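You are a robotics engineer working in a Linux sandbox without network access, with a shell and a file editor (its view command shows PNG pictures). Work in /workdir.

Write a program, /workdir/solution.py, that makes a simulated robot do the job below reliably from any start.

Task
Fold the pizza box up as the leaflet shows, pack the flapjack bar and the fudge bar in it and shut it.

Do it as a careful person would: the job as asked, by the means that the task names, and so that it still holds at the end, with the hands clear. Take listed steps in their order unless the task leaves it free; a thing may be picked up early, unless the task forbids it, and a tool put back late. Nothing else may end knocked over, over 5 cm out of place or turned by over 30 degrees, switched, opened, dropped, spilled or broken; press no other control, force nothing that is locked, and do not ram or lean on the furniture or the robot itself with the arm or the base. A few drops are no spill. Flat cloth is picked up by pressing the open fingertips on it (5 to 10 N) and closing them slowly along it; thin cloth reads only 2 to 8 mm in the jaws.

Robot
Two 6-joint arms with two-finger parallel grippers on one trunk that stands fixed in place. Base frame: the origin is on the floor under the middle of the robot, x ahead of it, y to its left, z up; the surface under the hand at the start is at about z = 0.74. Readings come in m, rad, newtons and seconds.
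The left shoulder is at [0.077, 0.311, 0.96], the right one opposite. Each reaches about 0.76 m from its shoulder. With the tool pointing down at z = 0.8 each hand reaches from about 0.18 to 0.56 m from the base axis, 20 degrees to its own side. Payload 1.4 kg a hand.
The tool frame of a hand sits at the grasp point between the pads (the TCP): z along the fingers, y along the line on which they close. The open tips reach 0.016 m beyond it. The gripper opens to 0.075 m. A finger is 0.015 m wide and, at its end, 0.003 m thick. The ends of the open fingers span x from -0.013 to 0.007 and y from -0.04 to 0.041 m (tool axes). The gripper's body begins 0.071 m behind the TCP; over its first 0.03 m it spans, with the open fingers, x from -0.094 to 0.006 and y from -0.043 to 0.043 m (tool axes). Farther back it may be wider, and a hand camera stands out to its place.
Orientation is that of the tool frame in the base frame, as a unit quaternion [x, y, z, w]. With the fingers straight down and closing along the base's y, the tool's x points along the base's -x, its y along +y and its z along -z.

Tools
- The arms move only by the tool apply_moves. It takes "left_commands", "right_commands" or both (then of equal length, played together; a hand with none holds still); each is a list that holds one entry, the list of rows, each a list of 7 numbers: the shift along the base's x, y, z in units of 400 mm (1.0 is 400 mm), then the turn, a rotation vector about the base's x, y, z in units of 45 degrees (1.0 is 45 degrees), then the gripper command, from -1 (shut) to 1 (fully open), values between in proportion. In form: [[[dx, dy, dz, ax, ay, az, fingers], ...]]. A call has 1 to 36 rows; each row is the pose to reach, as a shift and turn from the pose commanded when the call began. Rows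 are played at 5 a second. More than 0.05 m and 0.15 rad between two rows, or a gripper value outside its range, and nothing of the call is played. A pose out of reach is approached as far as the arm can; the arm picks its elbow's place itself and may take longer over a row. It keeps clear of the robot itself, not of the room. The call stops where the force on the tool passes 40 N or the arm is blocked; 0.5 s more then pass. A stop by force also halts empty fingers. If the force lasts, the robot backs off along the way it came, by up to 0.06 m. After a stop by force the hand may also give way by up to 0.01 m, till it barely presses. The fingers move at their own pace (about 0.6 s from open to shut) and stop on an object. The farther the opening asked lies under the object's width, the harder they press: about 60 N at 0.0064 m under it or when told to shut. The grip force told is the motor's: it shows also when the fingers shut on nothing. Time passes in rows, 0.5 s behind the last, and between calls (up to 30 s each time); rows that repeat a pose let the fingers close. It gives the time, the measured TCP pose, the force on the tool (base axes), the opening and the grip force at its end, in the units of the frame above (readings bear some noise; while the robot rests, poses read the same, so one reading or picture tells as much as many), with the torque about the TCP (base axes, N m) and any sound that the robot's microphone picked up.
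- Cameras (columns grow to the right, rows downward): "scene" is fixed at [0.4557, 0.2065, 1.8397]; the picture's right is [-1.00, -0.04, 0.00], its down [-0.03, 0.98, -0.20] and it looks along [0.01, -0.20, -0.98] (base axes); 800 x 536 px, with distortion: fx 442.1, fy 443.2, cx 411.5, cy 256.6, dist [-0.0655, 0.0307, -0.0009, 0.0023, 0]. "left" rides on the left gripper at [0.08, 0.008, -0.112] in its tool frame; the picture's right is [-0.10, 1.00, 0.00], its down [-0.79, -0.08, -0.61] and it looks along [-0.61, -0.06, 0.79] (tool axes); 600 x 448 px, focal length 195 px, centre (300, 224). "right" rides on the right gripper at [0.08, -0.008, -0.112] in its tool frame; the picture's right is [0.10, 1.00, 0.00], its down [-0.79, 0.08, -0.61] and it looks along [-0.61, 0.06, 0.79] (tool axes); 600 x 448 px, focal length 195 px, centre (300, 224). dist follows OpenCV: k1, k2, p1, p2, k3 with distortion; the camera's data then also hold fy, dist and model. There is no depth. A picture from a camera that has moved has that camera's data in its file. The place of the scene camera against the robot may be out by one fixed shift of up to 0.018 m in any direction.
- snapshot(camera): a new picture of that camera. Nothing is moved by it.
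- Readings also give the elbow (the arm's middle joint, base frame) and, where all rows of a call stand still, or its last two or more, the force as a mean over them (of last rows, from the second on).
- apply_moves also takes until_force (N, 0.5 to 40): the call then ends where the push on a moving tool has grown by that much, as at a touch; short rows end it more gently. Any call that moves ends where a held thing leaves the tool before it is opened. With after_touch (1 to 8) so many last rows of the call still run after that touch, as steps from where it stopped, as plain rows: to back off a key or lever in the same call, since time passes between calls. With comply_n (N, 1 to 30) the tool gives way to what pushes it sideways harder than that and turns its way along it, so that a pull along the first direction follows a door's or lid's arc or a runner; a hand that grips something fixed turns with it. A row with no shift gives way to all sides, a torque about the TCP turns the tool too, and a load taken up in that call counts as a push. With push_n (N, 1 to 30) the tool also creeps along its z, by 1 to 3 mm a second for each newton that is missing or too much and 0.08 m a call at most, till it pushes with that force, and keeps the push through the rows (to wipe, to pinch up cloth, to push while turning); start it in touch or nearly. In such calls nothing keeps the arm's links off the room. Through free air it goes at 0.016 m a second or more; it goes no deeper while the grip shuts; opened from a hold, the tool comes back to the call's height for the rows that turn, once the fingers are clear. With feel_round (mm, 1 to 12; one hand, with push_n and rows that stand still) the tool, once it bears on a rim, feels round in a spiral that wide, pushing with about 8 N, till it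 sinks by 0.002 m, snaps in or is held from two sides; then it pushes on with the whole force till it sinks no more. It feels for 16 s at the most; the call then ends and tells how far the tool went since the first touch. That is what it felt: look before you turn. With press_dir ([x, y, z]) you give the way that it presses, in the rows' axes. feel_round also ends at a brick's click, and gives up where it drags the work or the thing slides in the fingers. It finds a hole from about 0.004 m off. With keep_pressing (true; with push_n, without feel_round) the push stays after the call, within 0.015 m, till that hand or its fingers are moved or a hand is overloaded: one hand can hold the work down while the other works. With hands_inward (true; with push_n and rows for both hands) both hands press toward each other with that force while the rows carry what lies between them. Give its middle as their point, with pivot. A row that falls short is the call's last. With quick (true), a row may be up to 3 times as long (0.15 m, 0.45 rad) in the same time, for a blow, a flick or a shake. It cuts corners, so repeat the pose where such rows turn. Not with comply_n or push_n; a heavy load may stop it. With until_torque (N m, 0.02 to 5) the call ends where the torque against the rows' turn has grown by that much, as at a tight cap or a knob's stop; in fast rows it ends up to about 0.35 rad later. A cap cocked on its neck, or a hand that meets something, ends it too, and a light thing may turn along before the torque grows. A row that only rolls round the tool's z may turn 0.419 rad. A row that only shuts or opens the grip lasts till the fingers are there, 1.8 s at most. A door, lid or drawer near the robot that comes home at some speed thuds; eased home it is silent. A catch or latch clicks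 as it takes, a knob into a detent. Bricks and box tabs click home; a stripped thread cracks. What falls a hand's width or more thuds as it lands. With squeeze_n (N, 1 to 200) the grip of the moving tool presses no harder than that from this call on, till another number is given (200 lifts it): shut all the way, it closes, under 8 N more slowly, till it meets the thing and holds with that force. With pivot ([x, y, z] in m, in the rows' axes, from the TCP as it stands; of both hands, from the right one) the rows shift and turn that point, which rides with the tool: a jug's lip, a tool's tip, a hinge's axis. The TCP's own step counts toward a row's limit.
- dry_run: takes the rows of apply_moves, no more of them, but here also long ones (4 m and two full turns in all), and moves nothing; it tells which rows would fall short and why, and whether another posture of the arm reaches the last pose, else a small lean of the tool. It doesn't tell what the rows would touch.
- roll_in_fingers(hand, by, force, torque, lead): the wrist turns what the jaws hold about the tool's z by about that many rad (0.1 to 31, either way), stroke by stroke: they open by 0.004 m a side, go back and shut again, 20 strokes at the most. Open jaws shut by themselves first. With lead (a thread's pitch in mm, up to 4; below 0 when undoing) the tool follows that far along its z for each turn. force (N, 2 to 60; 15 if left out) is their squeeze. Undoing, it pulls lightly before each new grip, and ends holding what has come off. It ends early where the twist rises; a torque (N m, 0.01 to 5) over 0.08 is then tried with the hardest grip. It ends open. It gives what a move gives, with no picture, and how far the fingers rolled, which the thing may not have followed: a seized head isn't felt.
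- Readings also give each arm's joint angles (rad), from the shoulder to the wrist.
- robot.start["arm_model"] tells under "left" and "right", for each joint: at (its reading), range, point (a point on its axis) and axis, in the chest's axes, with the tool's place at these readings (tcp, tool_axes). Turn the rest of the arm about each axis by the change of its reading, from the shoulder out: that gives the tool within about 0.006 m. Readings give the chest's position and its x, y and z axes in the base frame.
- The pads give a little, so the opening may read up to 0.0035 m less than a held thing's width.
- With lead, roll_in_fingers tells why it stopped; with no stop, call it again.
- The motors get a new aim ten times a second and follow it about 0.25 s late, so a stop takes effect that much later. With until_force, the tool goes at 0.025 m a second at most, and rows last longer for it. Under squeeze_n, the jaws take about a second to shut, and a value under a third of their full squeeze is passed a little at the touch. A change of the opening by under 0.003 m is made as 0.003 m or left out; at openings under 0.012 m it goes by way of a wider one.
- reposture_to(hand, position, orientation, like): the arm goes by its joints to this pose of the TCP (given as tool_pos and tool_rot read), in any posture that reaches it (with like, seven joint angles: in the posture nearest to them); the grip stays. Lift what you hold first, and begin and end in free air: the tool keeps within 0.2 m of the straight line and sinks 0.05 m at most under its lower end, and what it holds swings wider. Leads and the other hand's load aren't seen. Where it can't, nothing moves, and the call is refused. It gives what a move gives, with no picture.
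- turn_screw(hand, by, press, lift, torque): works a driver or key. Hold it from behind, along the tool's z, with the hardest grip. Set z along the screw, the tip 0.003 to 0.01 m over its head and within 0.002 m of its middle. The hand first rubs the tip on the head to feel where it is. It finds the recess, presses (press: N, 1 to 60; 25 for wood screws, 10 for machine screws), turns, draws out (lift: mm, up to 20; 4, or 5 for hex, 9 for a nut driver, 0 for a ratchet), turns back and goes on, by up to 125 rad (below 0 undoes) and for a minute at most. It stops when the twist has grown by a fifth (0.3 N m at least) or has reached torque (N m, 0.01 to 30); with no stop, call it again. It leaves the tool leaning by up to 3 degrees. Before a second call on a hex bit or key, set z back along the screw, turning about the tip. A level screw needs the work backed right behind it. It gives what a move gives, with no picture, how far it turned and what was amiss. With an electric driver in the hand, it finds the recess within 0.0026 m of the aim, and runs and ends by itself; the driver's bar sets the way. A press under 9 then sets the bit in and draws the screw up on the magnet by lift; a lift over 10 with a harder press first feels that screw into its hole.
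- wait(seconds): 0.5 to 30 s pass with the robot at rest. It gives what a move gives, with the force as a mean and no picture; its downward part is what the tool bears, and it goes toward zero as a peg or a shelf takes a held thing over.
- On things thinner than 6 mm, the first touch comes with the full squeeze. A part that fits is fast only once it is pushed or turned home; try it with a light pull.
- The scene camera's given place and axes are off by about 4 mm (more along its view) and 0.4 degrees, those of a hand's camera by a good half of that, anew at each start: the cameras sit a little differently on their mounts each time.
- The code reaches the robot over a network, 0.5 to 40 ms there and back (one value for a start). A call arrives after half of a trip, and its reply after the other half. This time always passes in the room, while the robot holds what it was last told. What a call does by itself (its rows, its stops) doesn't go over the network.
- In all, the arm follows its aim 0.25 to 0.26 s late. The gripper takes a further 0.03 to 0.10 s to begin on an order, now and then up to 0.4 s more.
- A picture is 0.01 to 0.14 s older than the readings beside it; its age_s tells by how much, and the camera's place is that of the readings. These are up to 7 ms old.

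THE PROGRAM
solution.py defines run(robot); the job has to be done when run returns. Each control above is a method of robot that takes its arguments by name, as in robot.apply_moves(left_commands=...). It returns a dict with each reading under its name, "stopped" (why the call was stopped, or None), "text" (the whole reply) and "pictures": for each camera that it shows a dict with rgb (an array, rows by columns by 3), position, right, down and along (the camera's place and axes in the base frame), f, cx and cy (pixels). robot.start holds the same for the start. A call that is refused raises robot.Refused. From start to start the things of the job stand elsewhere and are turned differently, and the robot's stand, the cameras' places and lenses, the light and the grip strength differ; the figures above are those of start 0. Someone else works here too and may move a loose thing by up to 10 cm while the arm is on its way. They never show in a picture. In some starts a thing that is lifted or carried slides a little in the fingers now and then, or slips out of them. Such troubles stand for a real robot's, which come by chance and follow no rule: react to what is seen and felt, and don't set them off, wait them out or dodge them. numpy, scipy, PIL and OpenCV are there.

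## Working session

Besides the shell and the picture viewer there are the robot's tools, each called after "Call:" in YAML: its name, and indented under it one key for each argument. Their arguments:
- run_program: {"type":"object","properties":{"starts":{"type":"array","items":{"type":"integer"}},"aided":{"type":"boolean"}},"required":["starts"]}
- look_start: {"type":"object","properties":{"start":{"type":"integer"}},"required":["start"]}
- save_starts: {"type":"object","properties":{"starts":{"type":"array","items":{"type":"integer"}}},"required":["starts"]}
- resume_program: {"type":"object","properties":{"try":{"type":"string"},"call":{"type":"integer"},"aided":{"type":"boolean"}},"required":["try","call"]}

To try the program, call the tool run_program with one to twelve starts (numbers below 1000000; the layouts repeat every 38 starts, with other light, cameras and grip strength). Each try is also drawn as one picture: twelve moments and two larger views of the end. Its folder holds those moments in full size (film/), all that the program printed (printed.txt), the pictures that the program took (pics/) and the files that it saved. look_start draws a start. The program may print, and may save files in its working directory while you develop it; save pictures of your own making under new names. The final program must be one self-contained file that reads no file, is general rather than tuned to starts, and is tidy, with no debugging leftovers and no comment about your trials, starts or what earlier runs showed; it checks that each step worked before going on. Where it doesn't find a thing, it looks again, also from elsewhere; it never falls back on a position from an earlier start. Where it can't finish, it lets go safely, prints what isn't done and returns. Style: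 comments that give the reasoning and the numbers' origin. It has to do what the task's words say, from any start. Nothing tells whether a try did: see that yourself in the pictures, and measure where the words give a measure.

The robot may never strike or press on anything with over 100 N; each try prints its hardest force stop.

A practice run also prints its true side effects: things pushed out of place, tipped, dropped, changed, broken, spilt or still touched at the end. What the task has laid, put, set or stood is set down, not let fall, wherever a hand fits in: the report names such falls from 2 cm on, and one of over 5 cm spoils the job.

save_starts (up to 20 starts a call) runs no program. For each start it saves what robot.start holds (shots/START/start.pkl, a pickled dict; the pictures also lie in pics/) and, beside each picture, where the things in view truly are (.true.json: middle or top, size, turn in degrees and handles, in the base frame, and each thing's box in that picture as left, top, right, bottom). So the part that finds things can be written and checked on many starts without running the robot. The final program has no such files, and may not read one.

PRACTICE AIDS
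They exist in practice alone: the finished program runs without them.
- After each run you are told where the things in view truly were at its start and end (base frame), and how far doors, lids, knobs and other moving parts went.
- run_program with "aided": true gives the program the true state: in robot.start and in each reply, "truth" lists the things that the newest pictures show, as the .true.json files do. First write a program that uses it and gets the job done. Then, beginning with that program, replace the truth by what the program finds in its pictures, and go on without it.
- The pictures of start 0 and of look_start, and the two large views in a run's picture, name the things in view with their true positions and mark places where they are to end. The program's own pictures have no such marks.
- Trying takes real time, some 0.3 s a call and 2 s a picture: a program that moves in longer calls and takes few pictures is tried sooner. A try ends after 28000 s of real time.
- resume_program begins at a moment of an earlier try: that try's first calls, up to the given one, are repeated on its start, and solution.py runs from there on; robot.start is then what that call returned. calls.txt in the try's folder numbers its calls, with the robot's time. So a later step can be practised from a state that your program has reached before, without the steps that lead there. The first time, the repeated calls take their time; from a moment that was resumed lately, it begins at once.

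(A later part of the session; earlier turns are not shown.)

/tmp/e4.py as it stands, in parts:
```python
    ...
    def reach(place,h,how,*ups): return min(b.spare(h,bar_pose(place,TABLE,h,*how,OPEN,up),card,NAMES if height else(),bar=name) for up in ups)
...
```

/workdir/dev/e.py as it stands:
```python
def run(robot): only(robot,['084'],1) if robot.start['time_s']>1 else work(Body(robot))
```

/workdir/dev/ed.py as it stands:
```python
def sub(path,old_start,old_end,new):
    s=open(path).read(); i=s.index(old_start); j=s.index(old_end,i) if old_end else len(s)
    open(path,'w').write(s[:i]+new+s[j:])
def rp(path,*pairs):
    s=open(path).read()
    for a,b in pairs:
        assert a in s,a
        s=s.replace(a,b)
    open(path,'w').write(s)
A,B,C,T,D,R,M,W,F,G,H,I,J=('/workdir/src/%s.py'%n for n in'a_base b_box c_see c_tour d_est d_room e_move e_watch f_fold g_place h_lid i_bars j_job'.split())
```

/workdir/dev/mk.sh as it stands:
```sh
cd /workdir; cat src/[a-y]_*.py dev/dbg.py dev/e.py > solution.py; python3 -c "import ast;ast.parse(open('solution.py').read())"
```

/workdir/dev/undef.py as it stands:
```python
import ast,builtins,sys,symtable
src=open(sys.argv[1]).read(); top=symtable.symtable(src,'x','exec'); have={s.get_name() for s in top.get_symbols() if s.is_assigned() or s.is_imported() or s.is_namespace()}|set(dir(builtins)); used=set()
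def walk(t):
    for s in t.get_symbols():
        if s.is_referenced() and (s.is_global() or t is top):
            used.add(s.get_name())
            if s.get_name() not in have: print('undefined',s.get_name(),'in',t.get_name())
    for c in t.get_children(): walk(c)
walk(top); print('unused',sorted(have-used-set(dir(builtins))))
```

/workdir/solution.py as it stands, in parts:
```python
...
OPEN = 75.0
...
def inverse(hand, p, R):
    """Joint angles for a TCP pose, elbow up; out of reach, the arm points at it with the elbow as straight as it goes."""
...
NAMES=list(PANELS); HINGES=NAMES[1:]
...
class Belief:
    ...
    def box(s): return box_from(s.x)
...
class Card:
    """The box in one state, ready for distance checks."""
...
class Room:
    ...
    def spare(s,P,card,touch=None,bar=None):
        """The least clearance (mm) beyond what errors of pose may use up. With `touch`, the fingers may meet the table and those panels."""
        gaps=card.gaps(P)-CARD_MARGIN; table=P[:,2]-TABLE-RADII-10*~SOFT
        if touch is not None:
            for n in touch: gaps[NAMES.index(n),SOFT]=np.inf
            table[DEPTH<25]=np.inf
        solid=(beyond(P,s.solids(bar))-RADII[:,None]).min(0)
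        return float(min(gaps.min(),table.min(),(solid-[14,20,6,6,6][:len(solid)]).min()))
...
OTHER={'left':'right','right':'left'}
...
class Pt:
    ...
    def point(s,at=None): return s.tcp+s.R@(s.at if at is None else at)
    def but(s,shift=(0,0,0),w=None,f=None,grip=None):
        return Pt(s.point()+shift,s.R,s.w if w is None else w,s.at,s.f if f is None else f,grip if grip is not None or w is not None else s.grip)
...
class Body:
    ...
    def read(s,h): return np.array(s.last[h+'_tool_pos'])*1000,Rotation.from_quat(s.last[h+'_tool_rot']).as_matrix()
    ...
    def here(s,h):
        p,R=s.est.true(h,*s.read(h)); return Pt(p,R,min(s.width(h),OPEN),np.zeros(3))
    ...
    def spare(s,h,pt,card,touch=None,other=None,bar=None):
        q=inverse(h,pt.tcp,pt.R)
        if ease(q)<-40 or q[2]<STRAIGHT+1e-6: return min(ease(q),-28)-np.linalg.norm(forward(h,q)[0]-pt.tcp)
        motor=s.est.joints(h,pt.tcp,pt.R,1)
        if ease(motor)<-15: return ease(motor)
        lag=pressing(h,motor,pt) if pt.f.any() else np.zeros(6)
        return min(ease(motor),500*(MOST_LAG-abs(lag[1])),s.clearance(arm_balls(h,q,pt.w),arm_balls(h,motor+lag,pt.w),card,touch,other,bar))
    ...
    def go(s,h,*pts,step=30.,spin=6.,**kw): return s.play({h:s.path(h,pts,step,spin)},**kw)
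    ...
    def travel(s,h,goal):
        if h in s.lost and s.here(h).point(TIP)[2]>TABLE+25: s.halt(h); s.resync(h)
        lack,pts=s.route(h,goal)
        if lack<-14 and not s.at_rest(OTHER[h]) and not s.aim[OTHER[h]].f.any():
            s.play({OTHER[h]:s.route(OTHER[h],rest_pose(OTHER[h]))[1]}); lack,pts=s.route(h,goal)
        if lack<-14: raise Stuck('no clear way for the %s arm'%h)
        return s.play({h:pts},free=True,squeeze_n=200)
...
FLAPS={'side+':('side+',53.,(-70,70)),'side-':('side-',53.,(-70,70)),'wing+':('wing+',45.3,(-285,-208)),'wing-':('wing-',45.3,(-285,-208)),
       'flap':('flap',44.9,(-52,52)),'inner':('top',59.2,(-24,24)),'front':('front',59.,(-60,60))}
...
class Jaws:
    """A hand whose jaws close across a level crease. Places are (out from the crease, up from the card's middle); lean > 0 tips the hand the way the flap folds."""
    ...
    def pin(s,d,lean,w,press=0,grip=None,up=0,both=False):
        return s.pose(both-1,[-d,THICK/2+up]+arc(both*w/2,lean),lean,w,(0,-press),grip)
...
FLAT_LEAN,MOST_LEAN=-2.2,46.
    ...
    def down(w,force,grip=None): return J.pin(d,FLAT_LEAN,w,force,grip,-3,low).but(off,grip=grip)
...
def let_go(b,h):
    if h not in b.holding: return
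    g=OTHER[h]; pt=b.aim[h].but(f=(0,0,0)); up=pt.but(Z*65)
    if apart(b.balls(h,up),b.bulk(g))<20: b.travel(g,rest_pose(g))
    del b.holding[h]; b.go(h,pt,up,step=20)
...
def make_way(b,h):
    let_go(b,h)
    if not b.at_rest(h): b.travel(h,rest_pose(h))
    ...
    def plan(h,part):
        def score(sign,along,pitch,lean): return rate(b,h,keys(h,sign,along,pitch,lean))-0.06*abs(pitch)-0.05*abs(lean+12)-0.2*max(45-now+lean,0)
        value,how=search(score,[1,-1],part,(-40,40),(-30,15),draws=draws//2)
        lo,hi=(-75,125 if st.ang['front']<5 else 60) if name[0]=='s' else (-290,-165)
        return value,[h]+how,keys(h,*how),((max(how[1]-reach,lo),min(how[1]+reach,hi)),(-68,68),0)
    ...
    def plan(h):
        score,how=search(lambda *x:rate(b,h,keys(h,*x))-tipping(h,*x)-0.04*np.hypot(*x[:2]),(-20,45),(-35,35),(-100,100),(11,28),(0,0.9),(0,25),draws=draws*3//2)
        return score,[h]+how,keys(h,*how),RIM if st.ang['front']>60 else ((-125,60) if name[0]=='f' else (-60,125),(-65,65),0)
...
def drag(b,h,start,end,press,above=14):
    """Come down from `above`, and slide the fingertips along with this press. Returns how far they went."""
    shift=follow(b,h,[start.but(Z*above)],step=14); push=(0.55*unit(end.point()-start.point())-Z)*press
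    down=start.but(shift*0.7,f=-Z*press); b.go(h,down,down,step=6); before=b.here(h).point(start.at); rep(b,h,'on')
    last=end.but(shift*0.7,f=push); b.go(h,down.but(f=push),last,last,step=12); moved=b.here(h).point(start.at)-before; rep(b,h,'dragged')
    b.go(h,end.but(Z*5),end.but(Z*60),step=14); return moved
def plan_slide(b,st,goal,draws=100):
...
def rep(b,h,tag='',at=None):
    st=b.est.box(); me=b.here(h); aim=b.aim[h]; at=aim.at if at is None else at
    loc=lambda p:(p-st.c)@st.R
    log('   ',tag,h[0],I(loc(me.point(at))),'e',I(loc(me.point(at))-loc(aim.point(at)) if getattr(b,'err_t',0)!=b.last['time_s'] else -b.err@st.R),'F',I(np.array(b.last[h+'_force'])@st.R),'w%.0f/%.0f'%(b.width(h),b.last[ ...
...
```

View /workdir/runs/085_start35/film.png

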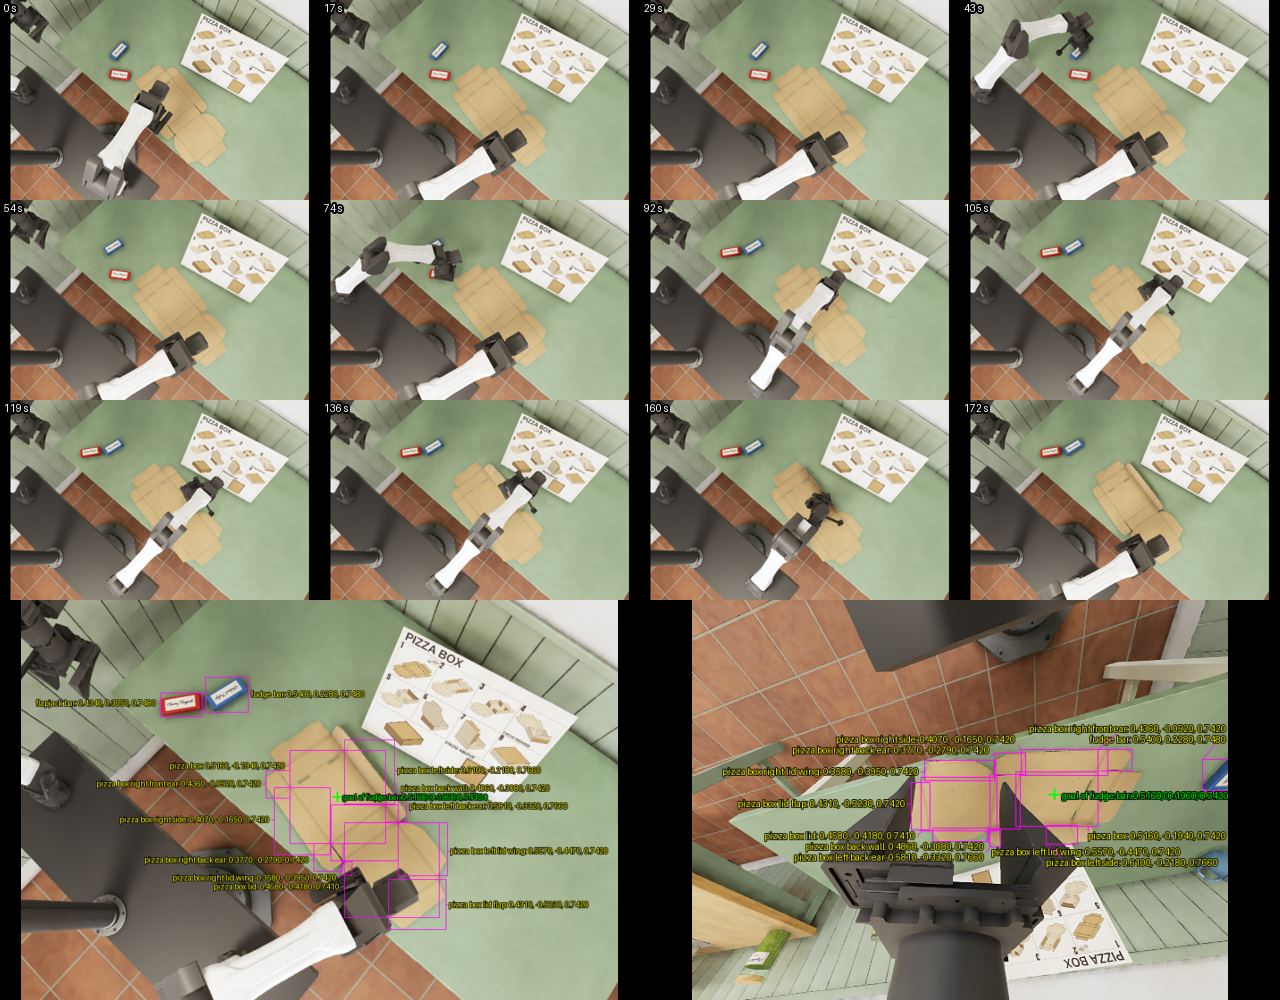

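```bash
cd /workdir; cat > /tmp/e3.py <<'E'
exec(open('/workdir/dev/ed.py').read())
rp(F,("""        t=np.r_[0,np.cumsum(np.maximum(abs(np.diff(S[:,1]))/np.where(S[1:,1]<(22 if low else 8),3.5,6),abs(np.diff(S[:,2]))/4))+1e-6]
""","""        elbow=[inverse(h,pt.tcp,pt.R)[2] for pt in(J.pin(d,lean,w) for _,lean,w in S)]
        t=np.r_[0,np.cumsum(np.max([abs(np.diff(S[:,1]))/np.where(S[1:,1]<(22 if low else 8),3.5,6),abs(np.diff(S[:,2]))/4,abs(np.diff(elbow))/0.07],0))+1e-6]
"""),
("""        if now>=least: return
""","""        if now>=least or b.spare(h,Jaws(st,FLAPS[name][0],*how).pin(6,FLAT_LEAN,OPEN,27),Card(st),NAMES)<min(room-8,-2): return
"""),
("def fold_flap(b,name,how,least,most=145):\n    \"\"\"Pinch the flap up, further each time, until it rests at `least` degrees.\"\"\"","def fold_flap(b,name,plan,least,most):\n    \"\"\"Pinch the flap up, further each time, until it rests at `least` degrees or the card has slid out of good reach.\"\"\""),
("    h=how[0]; make_way(b,OTHER[h]); let_go(b,h)\n    b.travel(h,Jaws(b.est.box(),FLAPS","    room,how=plan; h=how[0]; make_way(b,OTHER[h]); let_go(b,h)\n    b.travel(h,Jaws(b.est.box(),FLAPS"))
rp(J,("fold_flap(b,name,plan[1],least,most)","fold_flap(b,name,plan,least,most)"))
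E
python3 /tmp/e3.py; echo "def run(robot): only(robot,['084_start3[15]'],2) if robot.start['time_s']>1 else work(Body(robot))" > dev/e.py; sh dev/mk.sh; python3 dev/undef.py solution.py
```

```text
unused ['I1', 'box_state', 'finger', 'run']
```

Call:
resume_program:
  try: "084_start35"
  call: 50
  aided: true

```text
start 35: the program ran to its end; ended at 149 s after 24 calls; force stops 0; side effects: none; picture: runs/089_start35/film.png
truly, at the start (base frame, m): pizza box middle [0.505, -0.211, 0.741], turned 168.0 degrees; flapjack bar middle [0.442, 0.086, 0.748], turned -58.0 degrees; pizza box inside top [0.505, -0.213, 0.743], turned 168.0 degrees; fudge bar middle [0.543, 0.187, 0.748], turned -178.0 degrees; pizza box right back ear middle [0.371, -0.304, 0.741], turned to 0.0 degrees (shut 90.0, open 0.0); pizza box right side middle [0.394, -0.189, 0.741], turned to 0.0 degrees (shut 90.0, open 0.0); pizza box back wall middle [0.481, -0.327, 0.741], turned to -0.0 degrees (shut 90.0, open 0.0); pizza box right lid wing middle [0.357, -0.421, 0.741], turned to 0.0 degrees (shut 90.0, open 0.0); pizza box right front ear middle [0.418, -0.073, 0.741], turned to -0.0 degrees (shut 90.0, open 0.0); pizza box lid middle [0.458, -0.438, 0.741], turned to 0.0 degrees (shut 90.0, open 0.0); pizza box front wall middle [0.529, -0.095, 0.741], turned to -0.0 degrees (shut 90.0, open 0.0); pizza box wall top middle [0.535, -0.066, 0.741], turned to -0.0 degrees (shut 90.0, open 0.0); pizza box left back ear middle [0.592, -0.349, 0.741], turned to 0.0 degrees (shut 90.0, open 0.0); pizza box left side middle [0.616, -0.234, 0.741], turned to 0.0 degrees (shut 90.0, open 0.0); pizza box inner wall middle [0.541, -0.037, 0.741], turned to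 -0.0 degrees (shut 90.0, open 0.0); pizza box left lid wing middle [0.558, -0.462, 0.741], turned to 0.0 degrees (shut 90.0, open 0.0)
truly, at the end (base frame, m): pizza box middle [0.481, -0.189, 0.742], turned 168.0 degrees; flapjack bar middle [0.434, 0.305, 0.748], turned -40.0 degrees; pizza box inside top [0.481, -0.191, 0.743], turned 168.0 degrees; fudge bar middle [0.54, 0.228, 0.748], turned 165.0 degrees; pizza box right lid wing middle [0.333, -0.398, 0.742], turned to 0.0 degrees (shut 90.0, open 0.0); pizza box right back ear middle [0.346, -0.281, 0.742], turned to 0.0 degrees (shut 90.0, open 0.0); pizza box lid middle [0.434, -0.416, 0.741], turned to 0.0 degrees (shut 90.0, open 0.0); pizza box back wall middle [0.457, -0.305, 0.741], turned to -0.0 degrees (shut 90.0, open 0.0); pizza box lid flap middle [0.412, -0.522, 0.742], turned to 0.0 degrees (shut 90.0, open 0.0); pizza box right side middle [0.37, -0.166, 0.742], turned to 0.0 degrees (shut 90.0, open 0.0); pizza box left lid wing middle [0.534, -0.44, 0.742], turned to 0.0 degrees (shut 90.0, open 0.0); pizza box left back ear middle [0.566, -0.327, 0.75], turned to 0.0 degrees (shut 90.0, open 0.0); pizza box right front ear middle [0.394, -0.051, 0.742], turned to 0.0 degrees (shut 90.0, open 0.0); pizza box left side middle [0.591, -0.212, 0.75], turned to 18.5 degrees (shut 90.0, open 0.0)
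truly, parts that move: pizza box right back ear turns from 90 (shut) to 0 (open) degrees: 0 at the start, 0 to 0 on the way, 0 at the end; pizza box right side turns from 90 (shut) to 0 (open) degrees: 0 at the start, 0 to 0 on the way, 0 at the end; pizza box back wall turns from 90 (shut) to 0 (open) degrees: -0 at the start, -0 to 0.1 on the way, -0 at the end; pizza box right lid wing turns from 90 (shut) to 0 (open) degrees: 0 at the start, 0 to 0 on the way, 0 at the end; pizza box right front ear turns from 90 (shut) to 0 (open) degrees: -0 at the start, -0 to -0 on the way, 0 at the end; pizza box lid turns from 90 (shut) to 0 (open) degrees: 0 at the start, -0.2 to 0 on the way, 0 at the end; pizza box front wall turns from 90 (shut) to 0 (open) degrees: -0 at the start, -0 to 0.1 on the way, 0.1 at the end; pizza box wall top turns from 90 (shut) to 0 (open) degrees: -0 at the start, -0 to -0 on the way, -0 at the end
The box is folded, packed and shut.
```

Call:
resume_program:
  try: "084_start31"
  call: 29
  aided: true

```text
start 31: the program ran to its end; ended at 105 s after 22 calls; force stops 0; side effects: none; picture: runs/090_start31/film.png
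truly, at the start (base frame, m): pizza box middle [0.436, -0.156, 0.741], turned 109.0 degrees; flapjack bar middle [0.579, 0.079, 0.748], turned -151.0 degrees; pizza box inside top [0.434, -0.156, 0.743], turned 109.0 degrees; fudge bar middle [0.662, -0.033, 0.748], turned -43.0 degrees; pizza box back wall middle [0.324, -0.195, 0.741], turned to -0.0 degrees (shut 90.0, open 0.0); pizza box left back ear middle [0.362, -0.301, 0.741], turned to 0.0 degrees (shut 90.0, open 0.0); pizza box right back ear middle [0.288, -0.088, 0.741], turned to 0.0 degrees (shut 90.0, open 0.0); pizza box lid middle [0.217, -0.232, 0.741], turned to 0.0 degrees (shut 90.0, open 0.0); pizza box left side middle [0.473, -0.263, 0.741], turned to -0.0 degrees (shut 90.0, open 0.0); pizza box right side middle [0.399, -0.049, 0.741], turned to 0.0 degrees (shut 90.0, open 0.0); pizza box left lid wing middle [0.248, -0.33, 0.741], turned to 0.0 degrees (shut 90.0, open 0.0); pizza box right lid wing middle [0.18, -0.136, 0.741], turned to 0.0 degrees (shut 90.0, open 0.0); pizza box front wall middle [0.548, -0.117, 0.741], turned to -0.0 degrees (shut 90.0, open 0.0); pizza box left front ear middle [0.584, -0.224, 0.741], turned to -0.0 degrees (shut 90.0, open 0.0); pizza box wall top middle [0.576, -0.107, 0.741], turned to -0.0 degrees (shut 90.0, open 0.0); pizza box right front ear middle [0.51, -0.011, 0.741], turned to -0.0 degrees (shut 90.0, open 0.0)
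truly, at the end (base frame, m): pizza box middle [0.435, -0.157, 0.742], turned 109.0 degrees; flapjack bar middle [0.636, 0.16, 0.748], turned 140.0 degrees; pizza box inside top [0.433, -0.158, 0.743], turned 109.0 degrees; fudge bar middle [0.64, 0.028, 0.748], turned -29.0 degrees; pizza box left lid wing middle [0.246, -0.331, 0.742], turned to 0.0 degrees (shut 90.0, open 0.0); pizza box left back ear middle [0.361, -0.302, 0.742], turned to 0.0 degrees (shut 90.0, open 0.0); pizza box lid middle [0.216, -0.233, 0.742], turned to -0.0 degrees (shut 90.0, open 0.0); pizza box back wall middle [0.323, -0.196, 0.742], turned to 0.0 degrees (shut 90.0, open 0.0); pizza box left side middle [0.472, -0.264, 0.742], turned to -0.0 degrees (shut 90.0, open 0.0); pizza box right lid wing middle [0.179, -0.137, 0.742], turned to 0.0 degrees (shut 90.0, open 0.0); pizza box right back ear middle [0.287, -0.089, 0.742], turned to 0.0 degrees (shut 90.0, open 0.0); leaflet middle [0.651, -0.434, 0.873], turned -114.0 degrees; pizza box right side middle [0.398, -0.05, 0.742], turned to -0.0 degrees (shut 90.0, open 0.0); pizza box left front ear middle [0.583, -0.226, 0.742], turned to 0.0 degrees (shut 90.0, open 0.0)
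truly, parts that move: pizza box back wall turns from 90 (shut) to 0 (open) degrees: -0 at the start, -0 to -0 on the way, 0 at the end; pizza box left back ear turns from 90 (shut) to 0 (open) degrees: 0 at the start, 0 to 0 on the way, 0 at the end; pizza box right back ear turns from 90 (shut) to 0 (open) degrees: 0 at the start, 0 to 0 on the way, 0 at the end; pizza box lid turns from 90 (shut) to 0 (open) degrees: 0 at the start, 0 to 0 on the way, -0 at the end; pizza box left side turns from 90 (shut) to 0 (open) degrees: -0 at the start, -0 to -0 on the way, -0 at the end; pizza box right side turns from 90 (shut) to 0 (open) degrees: 0 at the start, 0 to 0 on the way, -0 at the end; pizza box left lid wing turns from 90 (shut) to 0 (open) degrees: 0 at the start, 0 to 0 on the way, 0 at the end; pizza box right lid wing turns from 90 (shut) to 0 (open) degrees: 0 at the start, 0 to 0 on the way, 0 at the end
The box is folded, packed and shut.
```

```bash
cd /workdir; cut -c1-200 runs/089_start35/out.txt; cut -c1-200 runs/090_start31/out.txt
```

```text
resumed /workdir/runs/084_start35 6
@6 98.4
#pinch side- 1:r,-1,-50,-37  t98 cpu2
  v1r  0.88/139 B488,-193,78 
    catch r -54,-108,-5 e -3,1,-4 F 1,-4,24 w56/15 | 
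    d4 50,45,55 r -50,-78,-11 e 1,3,-7 F -3,6,21 w35/0 | side-=3
  v2r  0.90/125  
    catch r -53,-109,-5 e -2,0,-3 F 0,0,24 w56/12 | B493,-193,78
    d4 50,38,55 r -51,-82,-4 e -1,0,0 F -4,6,24 w48/16 | side-=46
  v3r  0.91/126 side-=18 
@7 129.7
pinch side- only -15
  places 1 best 10
slide 497,-193,78 -> 455,-185,78 14 right -65,1,1,-4,-2
  v4r  0.86/236  
    on r -66,7,1 e -1,6,-1 F 1,-1,11 w0/45 | 
    dragged r -63,26,3 e 3,-17,0 F 0,-8,10 w0/45 | B483,-189,78
  v5r  0.88/264  
resumed /workdir/runs/084_start31 3
@3 61.1
#clear away the fudge 0  t61 cpu0
clear -inf None 664,-32,138 82/-12
tow 6 left 551,75,155 -1,44,-47,8
bar 0.46 660,-32,138 664,-32,138 true 662,-33,748,-43,0
    down l 231,81,19 e 1,-2,3 F -6,6,2 w74/0 | B436,-156,19
    grip l 231,82,16 e 2,-1,1 F 3,-1,0 w48/7 | 
lack 0
    set l 149,213,15 e 0,-1,2 F -1,0,4 w48/7 | 
bar 0.51 -3,-7,-1 true 550,68,748,-28,0
seek fudge 0.71 556,64,154 true 550,68,748,-28,0
@4 86.2
#clear away the fudge 0  t86 cpu7
clear 7 left 556,64,154 138/-7 660,255,139 0 -1,0,-42,0
bar 0.48 620,36,154 556,64,154 true 624,35,748,-29,0
seek fudge 0.72 644,24,154 true 640,28,748,-29,0
```

```bash
cd /workdir; cat > /tmp/e4.py <<'E'
exec(open('/workdir/dev/ed.py').read())
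rp(G,("b.go(h,down.but(f=push),last,last,step=12); moved=b.here(h).point(start.at)-before; rep(b,h,'dragged')",
"""b.go(h,down.but(f=push),last,last,step=12); behind=(end.point()-b.here(h).point(end.at))*[1,1,0]
    if 8<np.linalg.norm(behind)<35: b.go(h,*[last.but(behind)]*2,step=8)
    moved=b.here(h).point(start.at)-before; rep(b,h,'dragged')"""),
("b.go(h,end.but(Z*5),end.but(Z*60),step=14); return moved","b.go(h,b.here(h).but(Z*5,w=0),b.here(h).but(Z*60,w=0),step=14); return moved"))
E
python3 /tmp/e4.py; : > dev/e.py; sh dev/mk.sh; python3 dev/undef.py solution.py
```

```text
unused ['I1', 'box_state', 'finger', 'only', 'run']
```

Call:
run_program:
  starts: [40,41,42,43,44,46,47,48,49,50,52,53]
  aided: true

```text
start 40: the program ran to its end; ended at 1518 s after 622 calls; force stops 1, the hardest at 40 N; side effects: none; picture: runs/091_start40/film.png
truly, at the start (base frame, m): pizza box middle [0.393, -0.017, 0.741], turned 131.0 degrees; flapjack bar middle [0.594, 0.215, 0.748], turned -124.0 degrees; pizza box inside top [0.392, -0.018, 0.743], turned 131.0 degrees; fudge bar middle [0.683, 0.07, 0.748], turned 73.0 degrees; pizza box back wall middle [0.304, -0.095, 0.741], turned to -0.0 degrees (shut 90.0, open 0.0); pizza box lid middle [0.219, -0.169, 0.741], turned to 0.0 degrees (shut 90.0, open 0.0); pizza box left back ear middle [0.379, -0.179, 0.741], turned to 0.0 degrees (shut 90.0, open 0.0); pizza box left lid wing middle [0.284, -0.249, 0.741], turned to 0.0 degrees (shut 90.0, open 0.0); pizza box right back ear middle [0.23, -0.009, 0.741], turned to 0.0 degrees (shut 90.0, open 0.0); pizza box right lid wing middle [0.149, -0.094, 0.741], turned to 0.0 degrees (shut 90.0, open 0.0); pizza box left side middle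 [0.467, -0.102, 0.741], turned to -0.0 degrees (shut 90.0, open 0.0); pizza box right side middle [0.318, 0.068, 0.741], turned to -0.0 degrees (shut 90.0, open 0.0); pizza box lid flap middle [0.138, -0.241, 0.741], turned to 0.0 degrees (shut 90.0, open 0.0); pizza box front wall middle [0.482, 0.061, 0.741], turned to -0.0 degrees (shut 90.0, open 0.0); pizza box left front ear middle [0.556, -0.024, 0.741], turned to -0.0 degrees (shut 90.0, open 0.0); pizza box wall top middle [0.504, 0.081, 0.741], turned to -0.0 degrees (shut 90.0, open 0.0)
truly, at the end (base frame, m): pizza box middle [0.439, 0.003, 0.741], turned 173.0 degrees; flapjack bar middle [0.468, -0.004, 0.751], turned 82.0 degrees; pizza box inside top [0.439, 0.001, 0.743], turned 173.0 degrees; fudge bar middle [0.402, -0.003, 0.751], turned -96.0 degrees; pizza box right back ear middle [0.372, -0.078, 0.768], turned to 90.3 degrees (shut 90.0, open 0.0); pizza box back wall middle [0.428, -0.089, 0.768], turned to 88.3 degrees (shut 90.0, open 0.0); pizza box wall top middle [0.449, 0.091, 0.795], turned to 80.2 degrees (shut 90.0, open 0.0); pizza box front wall middle [0.449, 0.094, 0.768], turned to 89.6 degrees (shut 90.0, open 0.0); pizza box inner wall middle [0.449, 0.087, 0.77], turned to 98.9 degrees (shut 90.0, open 0.0); leaflet middle [0.649, -0.39, 0.873], turned -145.0 degrees; pizza box lid flap middle [0.448, 0.083, 0.766], turned to 86.0 degrees (shut 90.0, open 0.0); pizza box right side middle [0.353, 0.013, 0.768], turned to 89.6 degrees (shut 90.0, open 0.0); pizza box right lid wing middle [0.357, 0.008, 0.77], turned to 89.3 degrees (shut 90.0, open 0.0)
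truly, parts that move: pizza box back wall turns from 90 (shut) to 0 (open) degrees: -0 at the start, -0.9 to 90.6 on the way, 88.3 at the end; pizza box lid turns from 90 (shut) to 0 (open) degrees: 0 at the start, -1.2 to 93.9 on the way, 93.9 at the end; pizza box left back ear turns from 90 (shut) to 0 (open) degrees: 0 at the start, -10.3 to 168.7 on the way, 90.4 at the end; pizza box left lid wing turns from 90 (shut) to 0 (open) degrees: 0 at the start, 0 to 154.6 on the way, 90.4 at the end; pizza box right back ear turns from 90 (shut) to 0 (open) degrees: 0 at the start, -13.3 to 166.9 on the way, 90.3 at the end; pizza box right lid wing turns from 90 (shut) to 0 (open) degrees: 0 at the start, 0 to 150 on the way, 89.3 at the end; pizza box left side turns from 90 (shut) to 0 (open) degrees: -0 at the start, -0 to 139.6 on the way, 89.6 at the end; pizza box right side turns from 90 (shut) to 0 (open) degrees: -0 at the start, -0 to 141.5 on the way, 89.6 at the end
The box is folded, packed and shut.

start 41: the program ran to its end; ended at 1350 s after 601 calls; force stops 17, the hardest at 50 N; side effects: none; picture: runs/091_start41/film.png
truly, at the start (base frame, m): pizza box middle [0.504, -0.237, 0.741], turned 149.0 degrees; flapjack bar middle [0.592, 0.11, 0.748], turned -95.0 degrees; pizza box inside top [0.503, -0.238, 0.743], turned 149.0 degrees; fudge bar middle [0.674, 0.019, 0.748], turned -139.0 degrees; pizza box lid flap middle [0.331, -0.529, 0.741], turned to 0.0 degrees (shut 90.0, open 0.0); pizza box right lid wing middle [0.296, -0.386, 0.741], turned to 0.0 degrees (shut 90.0, open 0.0); pizza box lid middle [0.386, -0.436, 0.741], turned to 0.0 degrees (shut 90.0, open 0.0); pizza box left lid wing middle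 [0.473, -0.491, 0.741], turned to 0.0 degrees (shut 90.0, open 0.0); pizza box right back ear middle [0.347, -0.28, 0.741], turned to 0.0 degrees (shut 90.0, open 0.0); pizza box back wall middle [0.444, -0.338, 0.741], turned to -0.0 degrees (shut 90.0, open 0.0); pizza box left back ear middle [0.541, -0.395, 0.741], turned to 0.0 degrees (shut 90.0, open 0.0)
truly, at the end (base frame, m): pizza box middle [0.455, -0.016, 0.741], turned -178.0 degrees; flapjack bar middle [0.457, 0.014, 0.751], turned 0.0 degrees; pizza box inside top [0.455, -0.017, 0.743], turned -178.0 degrees; fudge bar middle [0.457, -0.056, 0.751], turned -178.0 degrees; pizza box right back ear middle [0.4, -0.104, 0.768], turned to 92.6 degrees (shut 90.0, open 0.0); pizza box back wall middle [0.458, -0.108, 0.768], turned to 88.0 degrees (shut 90.0, open 0.0); pizza box wall top middle [0.452, 0.073, 0.795], turned to 87.6 degrees (shut 90.0, open 0.0); pizza box front wall middle [0.452, 0.076, 0.768], turned to 89.5 degrees (shut 90.0, open 0.0); pizza box inner wall middle [0.452, 0.069, 0.769], turned to 91.6 degrees (shut 90.0, open 0.0); pizza box lid flap middle [0.452, 0.065, 0.774], turned to 88.3 degrees (shut 90.0, open 0.0); pizza box right lid wing middle [0.373, -0.021, 0.775], turned to 89.2 degrees (shut 90.0, open 0.0); pizza box right side middle [0.368, -0.018, 0.768], turned to 89.6 degrees (shut 90.0, open 0.0); pizza box lid middle [0.455, -0.022, 0.795], turned to 91.4 degrees (shut 90.0, open 0.0)
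truly, parts that move: pizza box lid flap turns from 90 (shut) to 0 (open) degrees: 0 at the start, 0 to 140.7 on the way, 88.3 at the end; pizza box right lid wing turns from 90 (shut) to 0 (open) degrees: 0 at the start, 0 to 155.1 on the way, 89.2 at the end; pizza box lid turns from 90 (shut) to 0 (open) degrees: 0 at the start, -4.8 to 91.9 on the way, 91.4 at the end; pizza box left lid wing turns from 90 (shut) to 0 (open) degrees: 0 at the start, 0 to 149.1 on the way, 88.1 at the end; pizza box right back ear turns from 90 (shut) to 0 (open) degrees: 0 at the start, -14.2 to 165.3 on the way, 92.6 at the end; pizza box back wall turns from 90 (shut) to 0 (open) degrees: -0 at the start, -1.3 to 90.6 on the way, 88 at the end; pizza box left back ear turns from 90 (shut) to 0 (open) degrees: 0 at the start, -18.7 to 172 on the way, 93.1 at the end; pizza box right side turns from 90 (shut) to 0 (open) degrees: 0 at the start, 0 to 141.5 on the way, 89.6 at the end
The box is folded, packed and shut.

start 42: the program ran to its end; ended at 1273 s after 528 calls; force stops 0; side effects: none; picture: runs/091_start42/film.png
truly, at the start (base frame, m): pizza box middle [0.464, -0.081, 0.741], turned 112.0 degrees; flapjack bar middle [0.65, 0.298, 0.748], turned -121.0 degrees; pizza box inside top [0.463, -0.082, 0.743], turned 112.0 degrees; fudge bar middle [0.669, 0.141, 0.748], turned -150.0 degrees; pizza box left lid wing middle [0.286, -0.265, 0.741], turned to 0.0 degrees (shut 90.0, open 0.0); pizza box left back ear middle [0.399, -0.23, 0.741], turned to 0.0 degrees (shut 90.0, open 0.0); leaflet middle [0.64, -0.335, 0.873], turned -138.0 degrees; damson jam jar middle [0.357, -0.838, 0.787], turned -121.0 degrees; pizza box lid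 middle [0.25, -0.169, 0.741], turned to 0.0 degrees (shut 90.0, open 0.0); pizza box lid flap middle [0.15, -0.21, 0.741], turned to 0.0 degrees (shut 90.0, open 0.0); pizza box left side middle [0.507, -0.186, 0.741], turned to 0.0 degrees (shut 90.0, open 0.0); pizza box back wall middle [0.355, -0.126, 0.741], turned to -0.0 degrees (shut 90.0, open 0.0); lemon curd jar middle [0.28, -0.887, 0.787], turned -155.0 degrees
truly, at the end (base frame, m): pizza box middle [0.442, 0.037, 0.741], turned 172.0 degrees; flapjack bar middle [0.404, 0.031, 0.751], turned 82.0 degrees; pizza box inside top [0.441, 0.035, 0.743], turned 172.0 degrees; fudge bar middle [0.473, 0.023, 0.751], turned 81.0 degrees; pizza box wall top middle [0.454, 0.124, 0.795], turned to 78.8 degrees (shut 90.0, open 0.0); pizza box front wall middle [0.454, 0.128, 0.768], turned to 89.6 degrees (shut 90.0, open 0.0); pizza box inner wall middle [0.453, 0.121, 0.77], turned to 100.3 degrees (shut 90.0, open 0.0); pizza box lid flap middle [0.452, 0.117, 0.766], turned to 87.0 degrees (shut 90.0, open 0.0); leaflet middle [0.64, -0.335, 0.873], turned -138.0 degrees; pizza box right side middle [0.356, 0.049, 0.768], turned to 89.7 degrees (shut 90.0, open 0.0); pizza box right lid wing middle [0.359, 0.045, 0.77], turned to 88.1 degrees (shut 90.0, open 0.0); pizza box right back ear middle [0.373, -0.04, 0.768], turned to 94.7 degrees (shut 90.0, open 0.0); pizza box back wall middle [0.429, -0.054, 0.768], turned to 89.1 degrees (shut 90.0, open 0.0); pizza box lid middle [0.441, 0.031, 0.791], turned to 93.1 degrees (shut 90.0, open 0.0)
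truly, parts that move: pizza box left lid wing turns from 90 (shut) to 0 (open) degrees: 0 at the start, 0 to 154.5 on the way, 90.8 at the end; pizza box left back ear turns from 90 (shut) to 0 (open) degrees: 0 at the start, -18.1 to 169.6 on the way, 95.6 at the end; pizza box lid turns from 90 (shut) to 0 (open) degrees: 0 at the start, -1.4 to 93.1 on the way, 93.1 at the end; pizza box lid flap turns from 90 (shut) to 0 (open) degrees: 0 at the start, 0 to 121.8 on the way, 87 at the end; pizza box left side turns from 90 (shut) to 0 (open) degrees: 0 at the start, 0 to 142.8 on the way, 89.8 at the end; pizza box back wall turns from 90 (shut) to 0 (open) degrees: -0 at the start, -0.6 to 90.7 on the way, 89.1 at the end; pizza box right lid wing turns from 90 (shut) to 0 (open) degrees: 0 at the start, 0 to 149.7 on the way, 88.1 at the end; pizza box right back ear turns from 90 (shut) to 0 (open) degrees: 0 at the start, -10.3 to 172 on the way, 94.7 at the end
The box is folded, packed and shut.

start 43: the program ran to its end; ended at 1332 s after 547 calls; force stops 0; side effects: none; picture: runs/091_start43/film.png
truly, at the start (base frame, m): pizza box middle [0.483, -0.13, 0.741], turned 142.0 degrees; flapjack bar middle [0.45, 0.16, 0.748], turned -120.0 degrees; pizza box inside top [0.482, -0.131, 0.743], turned 142.0 degrees; fudge bar middle [0.621, 0.15, 0.748], turned 104.0 degrees; pizza box right back ear middle [0.322, -0.153, 0.741], turned to 0.0 degrees (shut 90.0, open 0.0); pizza box right lid wing middle [0.257, -0.251, 0.741], turned to 0.0 degrees (shut 90.0, open 0.0); pizza box back wall middle [0.41, -0.223, 0.741], turned to -0.0 degrees (shut 90.0, open 0.0); pizza box right side middle [0.394, -0.06, 0.741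], turned to 0.0 degrees (shut 90.0, open 0.0); pizza box right front ear middle [0.467, 0.032, 0.741], turned to -0.0 degrees (shut 90.0, open 0.0); pizza box lid middle [0.341, -0.312, 0.741], turned to 0.0 degrees (shut 90.0, open 0.0); pizza box lid flap middle [0.274, -0.397, 0.741], turned to 0.0 degrees (shut 90.0, open 0.0); pizza box left back ear middle [0.5, -0.292, 0.741], turned to 0.0 degrees (shut 90.0, open 0.0); pizza box left lid wing middle [0.419, -0.378, 0.741], turned to 0.0 degrees (shut 90.0, open 0.0); pizza box wall top middle [0.575, -0.013, 0.741], turned to -0.0 degrees (shut 90.0, open 0.0); pizza box inner wall middle [0.593, 0.01, 0.741], turned to -0.0 degrees (shut 90.0, open 0.0); pizza box front wall middle [0.556, -0.037, 0.741], turned to -0.0 degrees (shut 90.0, open 0.0)
truly, at the end (base frame, m): pizza box middle [0.455, -0.025, 0.741], turned 180.0 degrees; flapjack bar middle [0.461, -0.061, 0.751], turned 179.0 degrees; pizza box inside top [0.455, -0.027, 0.743], turned 180.0 degrees; fudge bar middle [0.464, 0.008, 0.751], turned 179.0 degrees; pizza box right back ear middle [0.398, -0.112, 0.768], turned to 91.5 degrees (shut 90.0, open 0.0); pizza box back wall middle [0.455, -0.118, 0.768], turned to 87.9 degrees (shut 90.0, open 0.0); pizza box wall top middle [0.456, 0.063, 0.795], turned to 81.9 degrees (shut 90.0, open 0.0); pizza box right lid wing middle [0.373, -0.029, 0.772], turned to 89.1 degrees (shut 90.0, open 0.0); pizza box front wall middle [0.456, 0.067, 0.768], turned to 89.5 degrees (shut 90.0, open 0.0); pizza box right side middle [0.369, -0.025, 0.768], turned to 89.7 degrees (shut 90.0, open 0.0); pizza box inner wall middle [0.456, 0.06, 0.769], turned to 97.2 degrees (shut 90.0, open 0.0);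 pizza box lid flap middle [0.456, 0.055, 0.769], turned to 86.5 degrees (shut 90.0, open 0.0); pizza box lid middle [0.455, -0.032, 0.793], turned to 93.4 degrees (shut 90.0, open 0.0)
truly, parts that move: pizza box right back ear turns from 90 (shut) to 0 (open) degrees: 0 at the start, -6.5 to 165.8 on the way, 91.5 at the end; pizza box right lid wing turns from 90 (shut) to 0 (open) degrees: 0 at the start, 0 to 155.1 on the way, 89.1 at the end; pizza box back wall turns from 90 (shut) to 0 (open) degrees: -0 at the start, -1.1 to 90.5 on the way, 87.9 at the end; pizza box right side turns from 90 (shut) to 0 (open) degrees: 0 at the start, 0 to 137.8 on the way, 89.7 at the end; pizza box right front ear turns from 90 (shut) to 0 (open) degrees: -0 at the start, -6.5 to 148.5 on the way, 89.6 at the end; pizza box lid turns from 90 (shut) to 0 (open) degrees: 0 at the start, -1 to 93.5 on the way, 93.4 at the end; pizza box lid flap turns from 90 (shut) to 0 (open) degrees: 0 at the start, 0 to 125.4 on the way, 86.5 at the end; pizza box left back ear turns from 90 (shut) to 0 (open) degrees: 0 at the start, -9.7 to 160.9 on the way, 91.4 at the end
The box is folded, packed and shut.

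start 44: the program ran to its end; ended at 1370 s after 604 calls; force stops 1, the hardest at 40 N; side effects: none; picture: runs/091_start44/film.png
truly, at the start (base frame, m): pizza box middle [0.507, -0.208, 0.741], turned -151.0 degrees; flapjack bar middle [0.42, 0.098, 0.748], turned 2.0 degrees; pizza box inside top [0.508, -0.21, 0.743], turned -151.0 degrees; fudge bar middle [0.494, 0.229, 0.748], turned -23.0 degrees; pizza box right back ear middle [0.465, -0.366, 0.741], turned to 0.0 degrees (shut 90.0, open 0.0); pizza box right side middle [0.408, -0.263, 0.741], turned to 0.0 degrees (shut 90.0, open 0.0); pizza box right lid wing middle [0.531, -0.463, 0.741], turned to 0.0 degrees (shut 90.0, open 0.0); pizza box right front ear middle [0.351, -0.16, 0.741], turned to -0.0 degrees (shut 90.0, open 0.0); pizza box back wall middle [0.565, -0.312, 0.741], turned to -0.0 degrees (shut 90.0, open 0.0)
truly, at the end (base frame, m): pizza box middle [0.461, -0.011, 0.741], turned 180.0 degrees; flapjack bar middle [0.467, -0.052, 0.751], turned -1.0 degrees; fudge bar middle [0.465, 0.026, 0.751], turned -1.0 degrees; pizza box right back ear middle [0.403, -0.097, 0.768], turned to 92.8 degrees (shut 90.0, open 0.0); pizza box back wall middle [0.46, -0.104, 0.768], turned to 88.1 degrees (shut 90.0, open 0.0); pizza box wall top middle [0.462, 0.077, 0.795], turned to 81.7 degrees (shut 90.0, open 0.0); pizza box front wall middle [0.462, 0.081, 0.768], turned to 89.5 degrees (shut 90.0, open 0.0); pizza box inner wall middle [0.462, 0.074, 0.769], turned to 97.4 degrees (shut 90.0, open 0.0); pizza box lid flap middle [0.462, 0.069, 0.768], turned to 86.5 degrees (shut 90.0, open 0.0); pizza box right lid wing middle [0.379, -0.014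, 0.771], turned to 90.7 degrees (shut 90.0, open 0.0); pizza box right side middle [0.374, -0.01, 0.768], turned to 89.7 degrees (shut 90.0, open 0.0)
truly, parts that move: pizza box right back ear turns from 90 (shut) to 0 (open) degrees: 0 at the start, -12.8 to 166.8 on the way, 92.8 at the end; pizza box right side turns from 90 (shut) to 0 (open) degrees: 0 at the start, 0 to 140.8 on the way, 89.7 at the end; pizza box right lid wing turns from 90 (shut) to 0 (open) degrees: 0 at the start, 0 to 155.4 on the way, 90.7 at the end; pizza box right front ear turns from 90 (shut) to 0 (open) degrees: -0 at the start, -12.8 to 147.7 on the way, 89.6 at the end; pizza box back wall turns from 90 (shut) to 0 (open) degrees: -0 at the start, -1.3 to 90.6 on the way, 88.1 at the end; pizza box front wall turns from 90 (shut) to 0 (open) degrees: -0 at the start, -0.1 to 92.8 on the way, 89.5 at the end; pizza box wall top turns from 90 (shut) to 0 (open) degrees: -0 at the start, -0 to 83.2 on the way, 81.7 at the end; pizza box lid turns from 90 (shut) to 0 (open) degrees: 0 at the start, -1.4 to 93.4 on the way, 93.4 at the end
The box is folded, packed and shut.

start 46: the program ran to its end; ended at 1286 s after 527 calls; force stops 0; side effects: none; picture: runs/091_start46/film.png
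truly, at the start (base frame, m): pizza box middle [0.397, -0.204, 0.741], turned 140.0 degrees; flapjack bar middle [0.618, -0.024, 0.748], turned 30.0 degrees; pizza box inside top [0.396, -0.205, 0.743], turned 140.0 degrees; fudge bar middle [0.673, 0.123, 0.748], turned -129.0 degrees; pizza box back wall middle [0.321, -0.294, 0.741], turned to -0.0 degrees (shut 90.0, open 0.0); pizza box right back ear middle [0.235, -0.22, 0.741], turned to 0.0 degrees (shut 90.0, open 0.0); pizza box right side middle [0.311, -0.131, 0.741], turned to 0.0 degrees (shut 90.0, open 0.0); pizza box lid middle [0.248, -0.38, 0.741], turned to 0.0 degrees (shut 90.0, open 0.0); pizza box left back ear middle [0.407, -0.366, 0.741], turned to 0.0 degrees (shut 90.0, open 0.0); pizza box right lid wing middle [0.167, -0.316, 0.741], turned to 0.0 degrees (shut 90.0, open 0.0); pizza box left side middle [0.484, -0.277, 0.741], turned to 0.0 degrees (shut 90.0, open 0.0); pizza box left lid wing middle [0.324, -0.449, 0.741], turned to 0.0 degrees (shut 90.0, open 0.0); pizza box front wall middle [0.474, -0.114, 0.741], turned to -0.0 degrees (shut 90.0, open 0.0); pizza box right front ear middle [0.387, -0.041, 0.741], turned to -0.0 degrees (shut 90.0, open 0.0); pizza box wall top middle [0.493, -0.091, 0.741], turned to -0.0 degrees (shut 90.0, open 0.0); pizza box lid flap middle [0.178, -0.463, 0.741], turned to 0.0 degrees (shut 90.0, open 0.0)
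truly, at the end (base frame, m): pizza box middle [0.444, 0.008, 0.741], turned -180.0 degrees; flapjack bar middle [0.479, 0.009, 0.751], turned 91.0 degrees; pizza box inside top [0.444, 0.006, 0.743], turned -180.0 degrees; fudge bar middle [0.407, 0.004, 0.751], turned 90.0 degrees; leaflet middle [0.539, -0.523, 0.873], turned -145.0 degrees; pizza box wall top middle [0.444, 0.096, 0.795], turned to 81.3 degrees (shut 90.0, open 0.0); pizza box right back ear middle [0.387, -0.08, 0.768], turned to 91.6 degrees (shut 90.0, open 0.0); pizza box front wall middle [0.444, 0.1, 0.768], turned to 89.5 degrees (shut 90.0, open 0.0); pizza box inner wall middle [0.444, 0.093, 0.769], turned to 97.8 degrees (shut 90.0, open 0.0); pizza box lid flap middle [0.444, 0.088, 0.766], turned to 86.7 degrees (shut 90.0, open 0.0); pizza box back wall middle [0.444, -0.084, 0.768], turned to 88.9 degrees (shut 90.0, open 0.0); pizza box right side middle [0.357, 0.008, 0.768], turned to 89.6 degrees (shut 90.0, open 0.0); pizza box right lid wing middle [0.362, 0.004, 0.77], turned to 89.2 degrees (shut 90.0, open 0.0)
truly, parts that move: pizza box back wall turns from 90 (shut) to 0 (open) degrees: -0 at the start, -1 to 90.5 on the way, 88.9 at the end; pizza box right back ear turns from 90 (shut) to 0 (open) degrees: 0 at the start, -14.2 to 161.8 on the way, 91.6 at the end; pizza box right side turns from 90 (shut) to 0 (open) degrees: 0 at the start, 0 to 141.5 on the way, 89.6 at the end; pizza box lid turns from 90 (shut) to 0 (open) degrees: 0 at the start, -1 to 93.6 on the way, 93.3 at the end; pizza box left back ear turns from 90 (shut) to 0 (open) degrees: 0 at the start, -10 to 162 on the way, 91.4 at the end; pizza box right lid wing turns from 90 (shut) to 0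 (open) degrees: 0 at the start, 0 to 159.5 on the way, 89.2 at the end; pizza box left side turns from 90 (shut) to 0 (open) degrees: 0 at the start, 0 to 140 on the way, 89.6 at the end; pizza box left lid wing turns from 90 (shut) to 0 (open) degrees: 0 at the start, 0 to 154.2 on the way, 88.1 at the end
The box is folded, packed and shut.

start 47: the program ran to its end; ended at 604 s after 256 calls; force stops 1, the hardest at 40 N; side effects: none; picture: runs/091_start47/film.png
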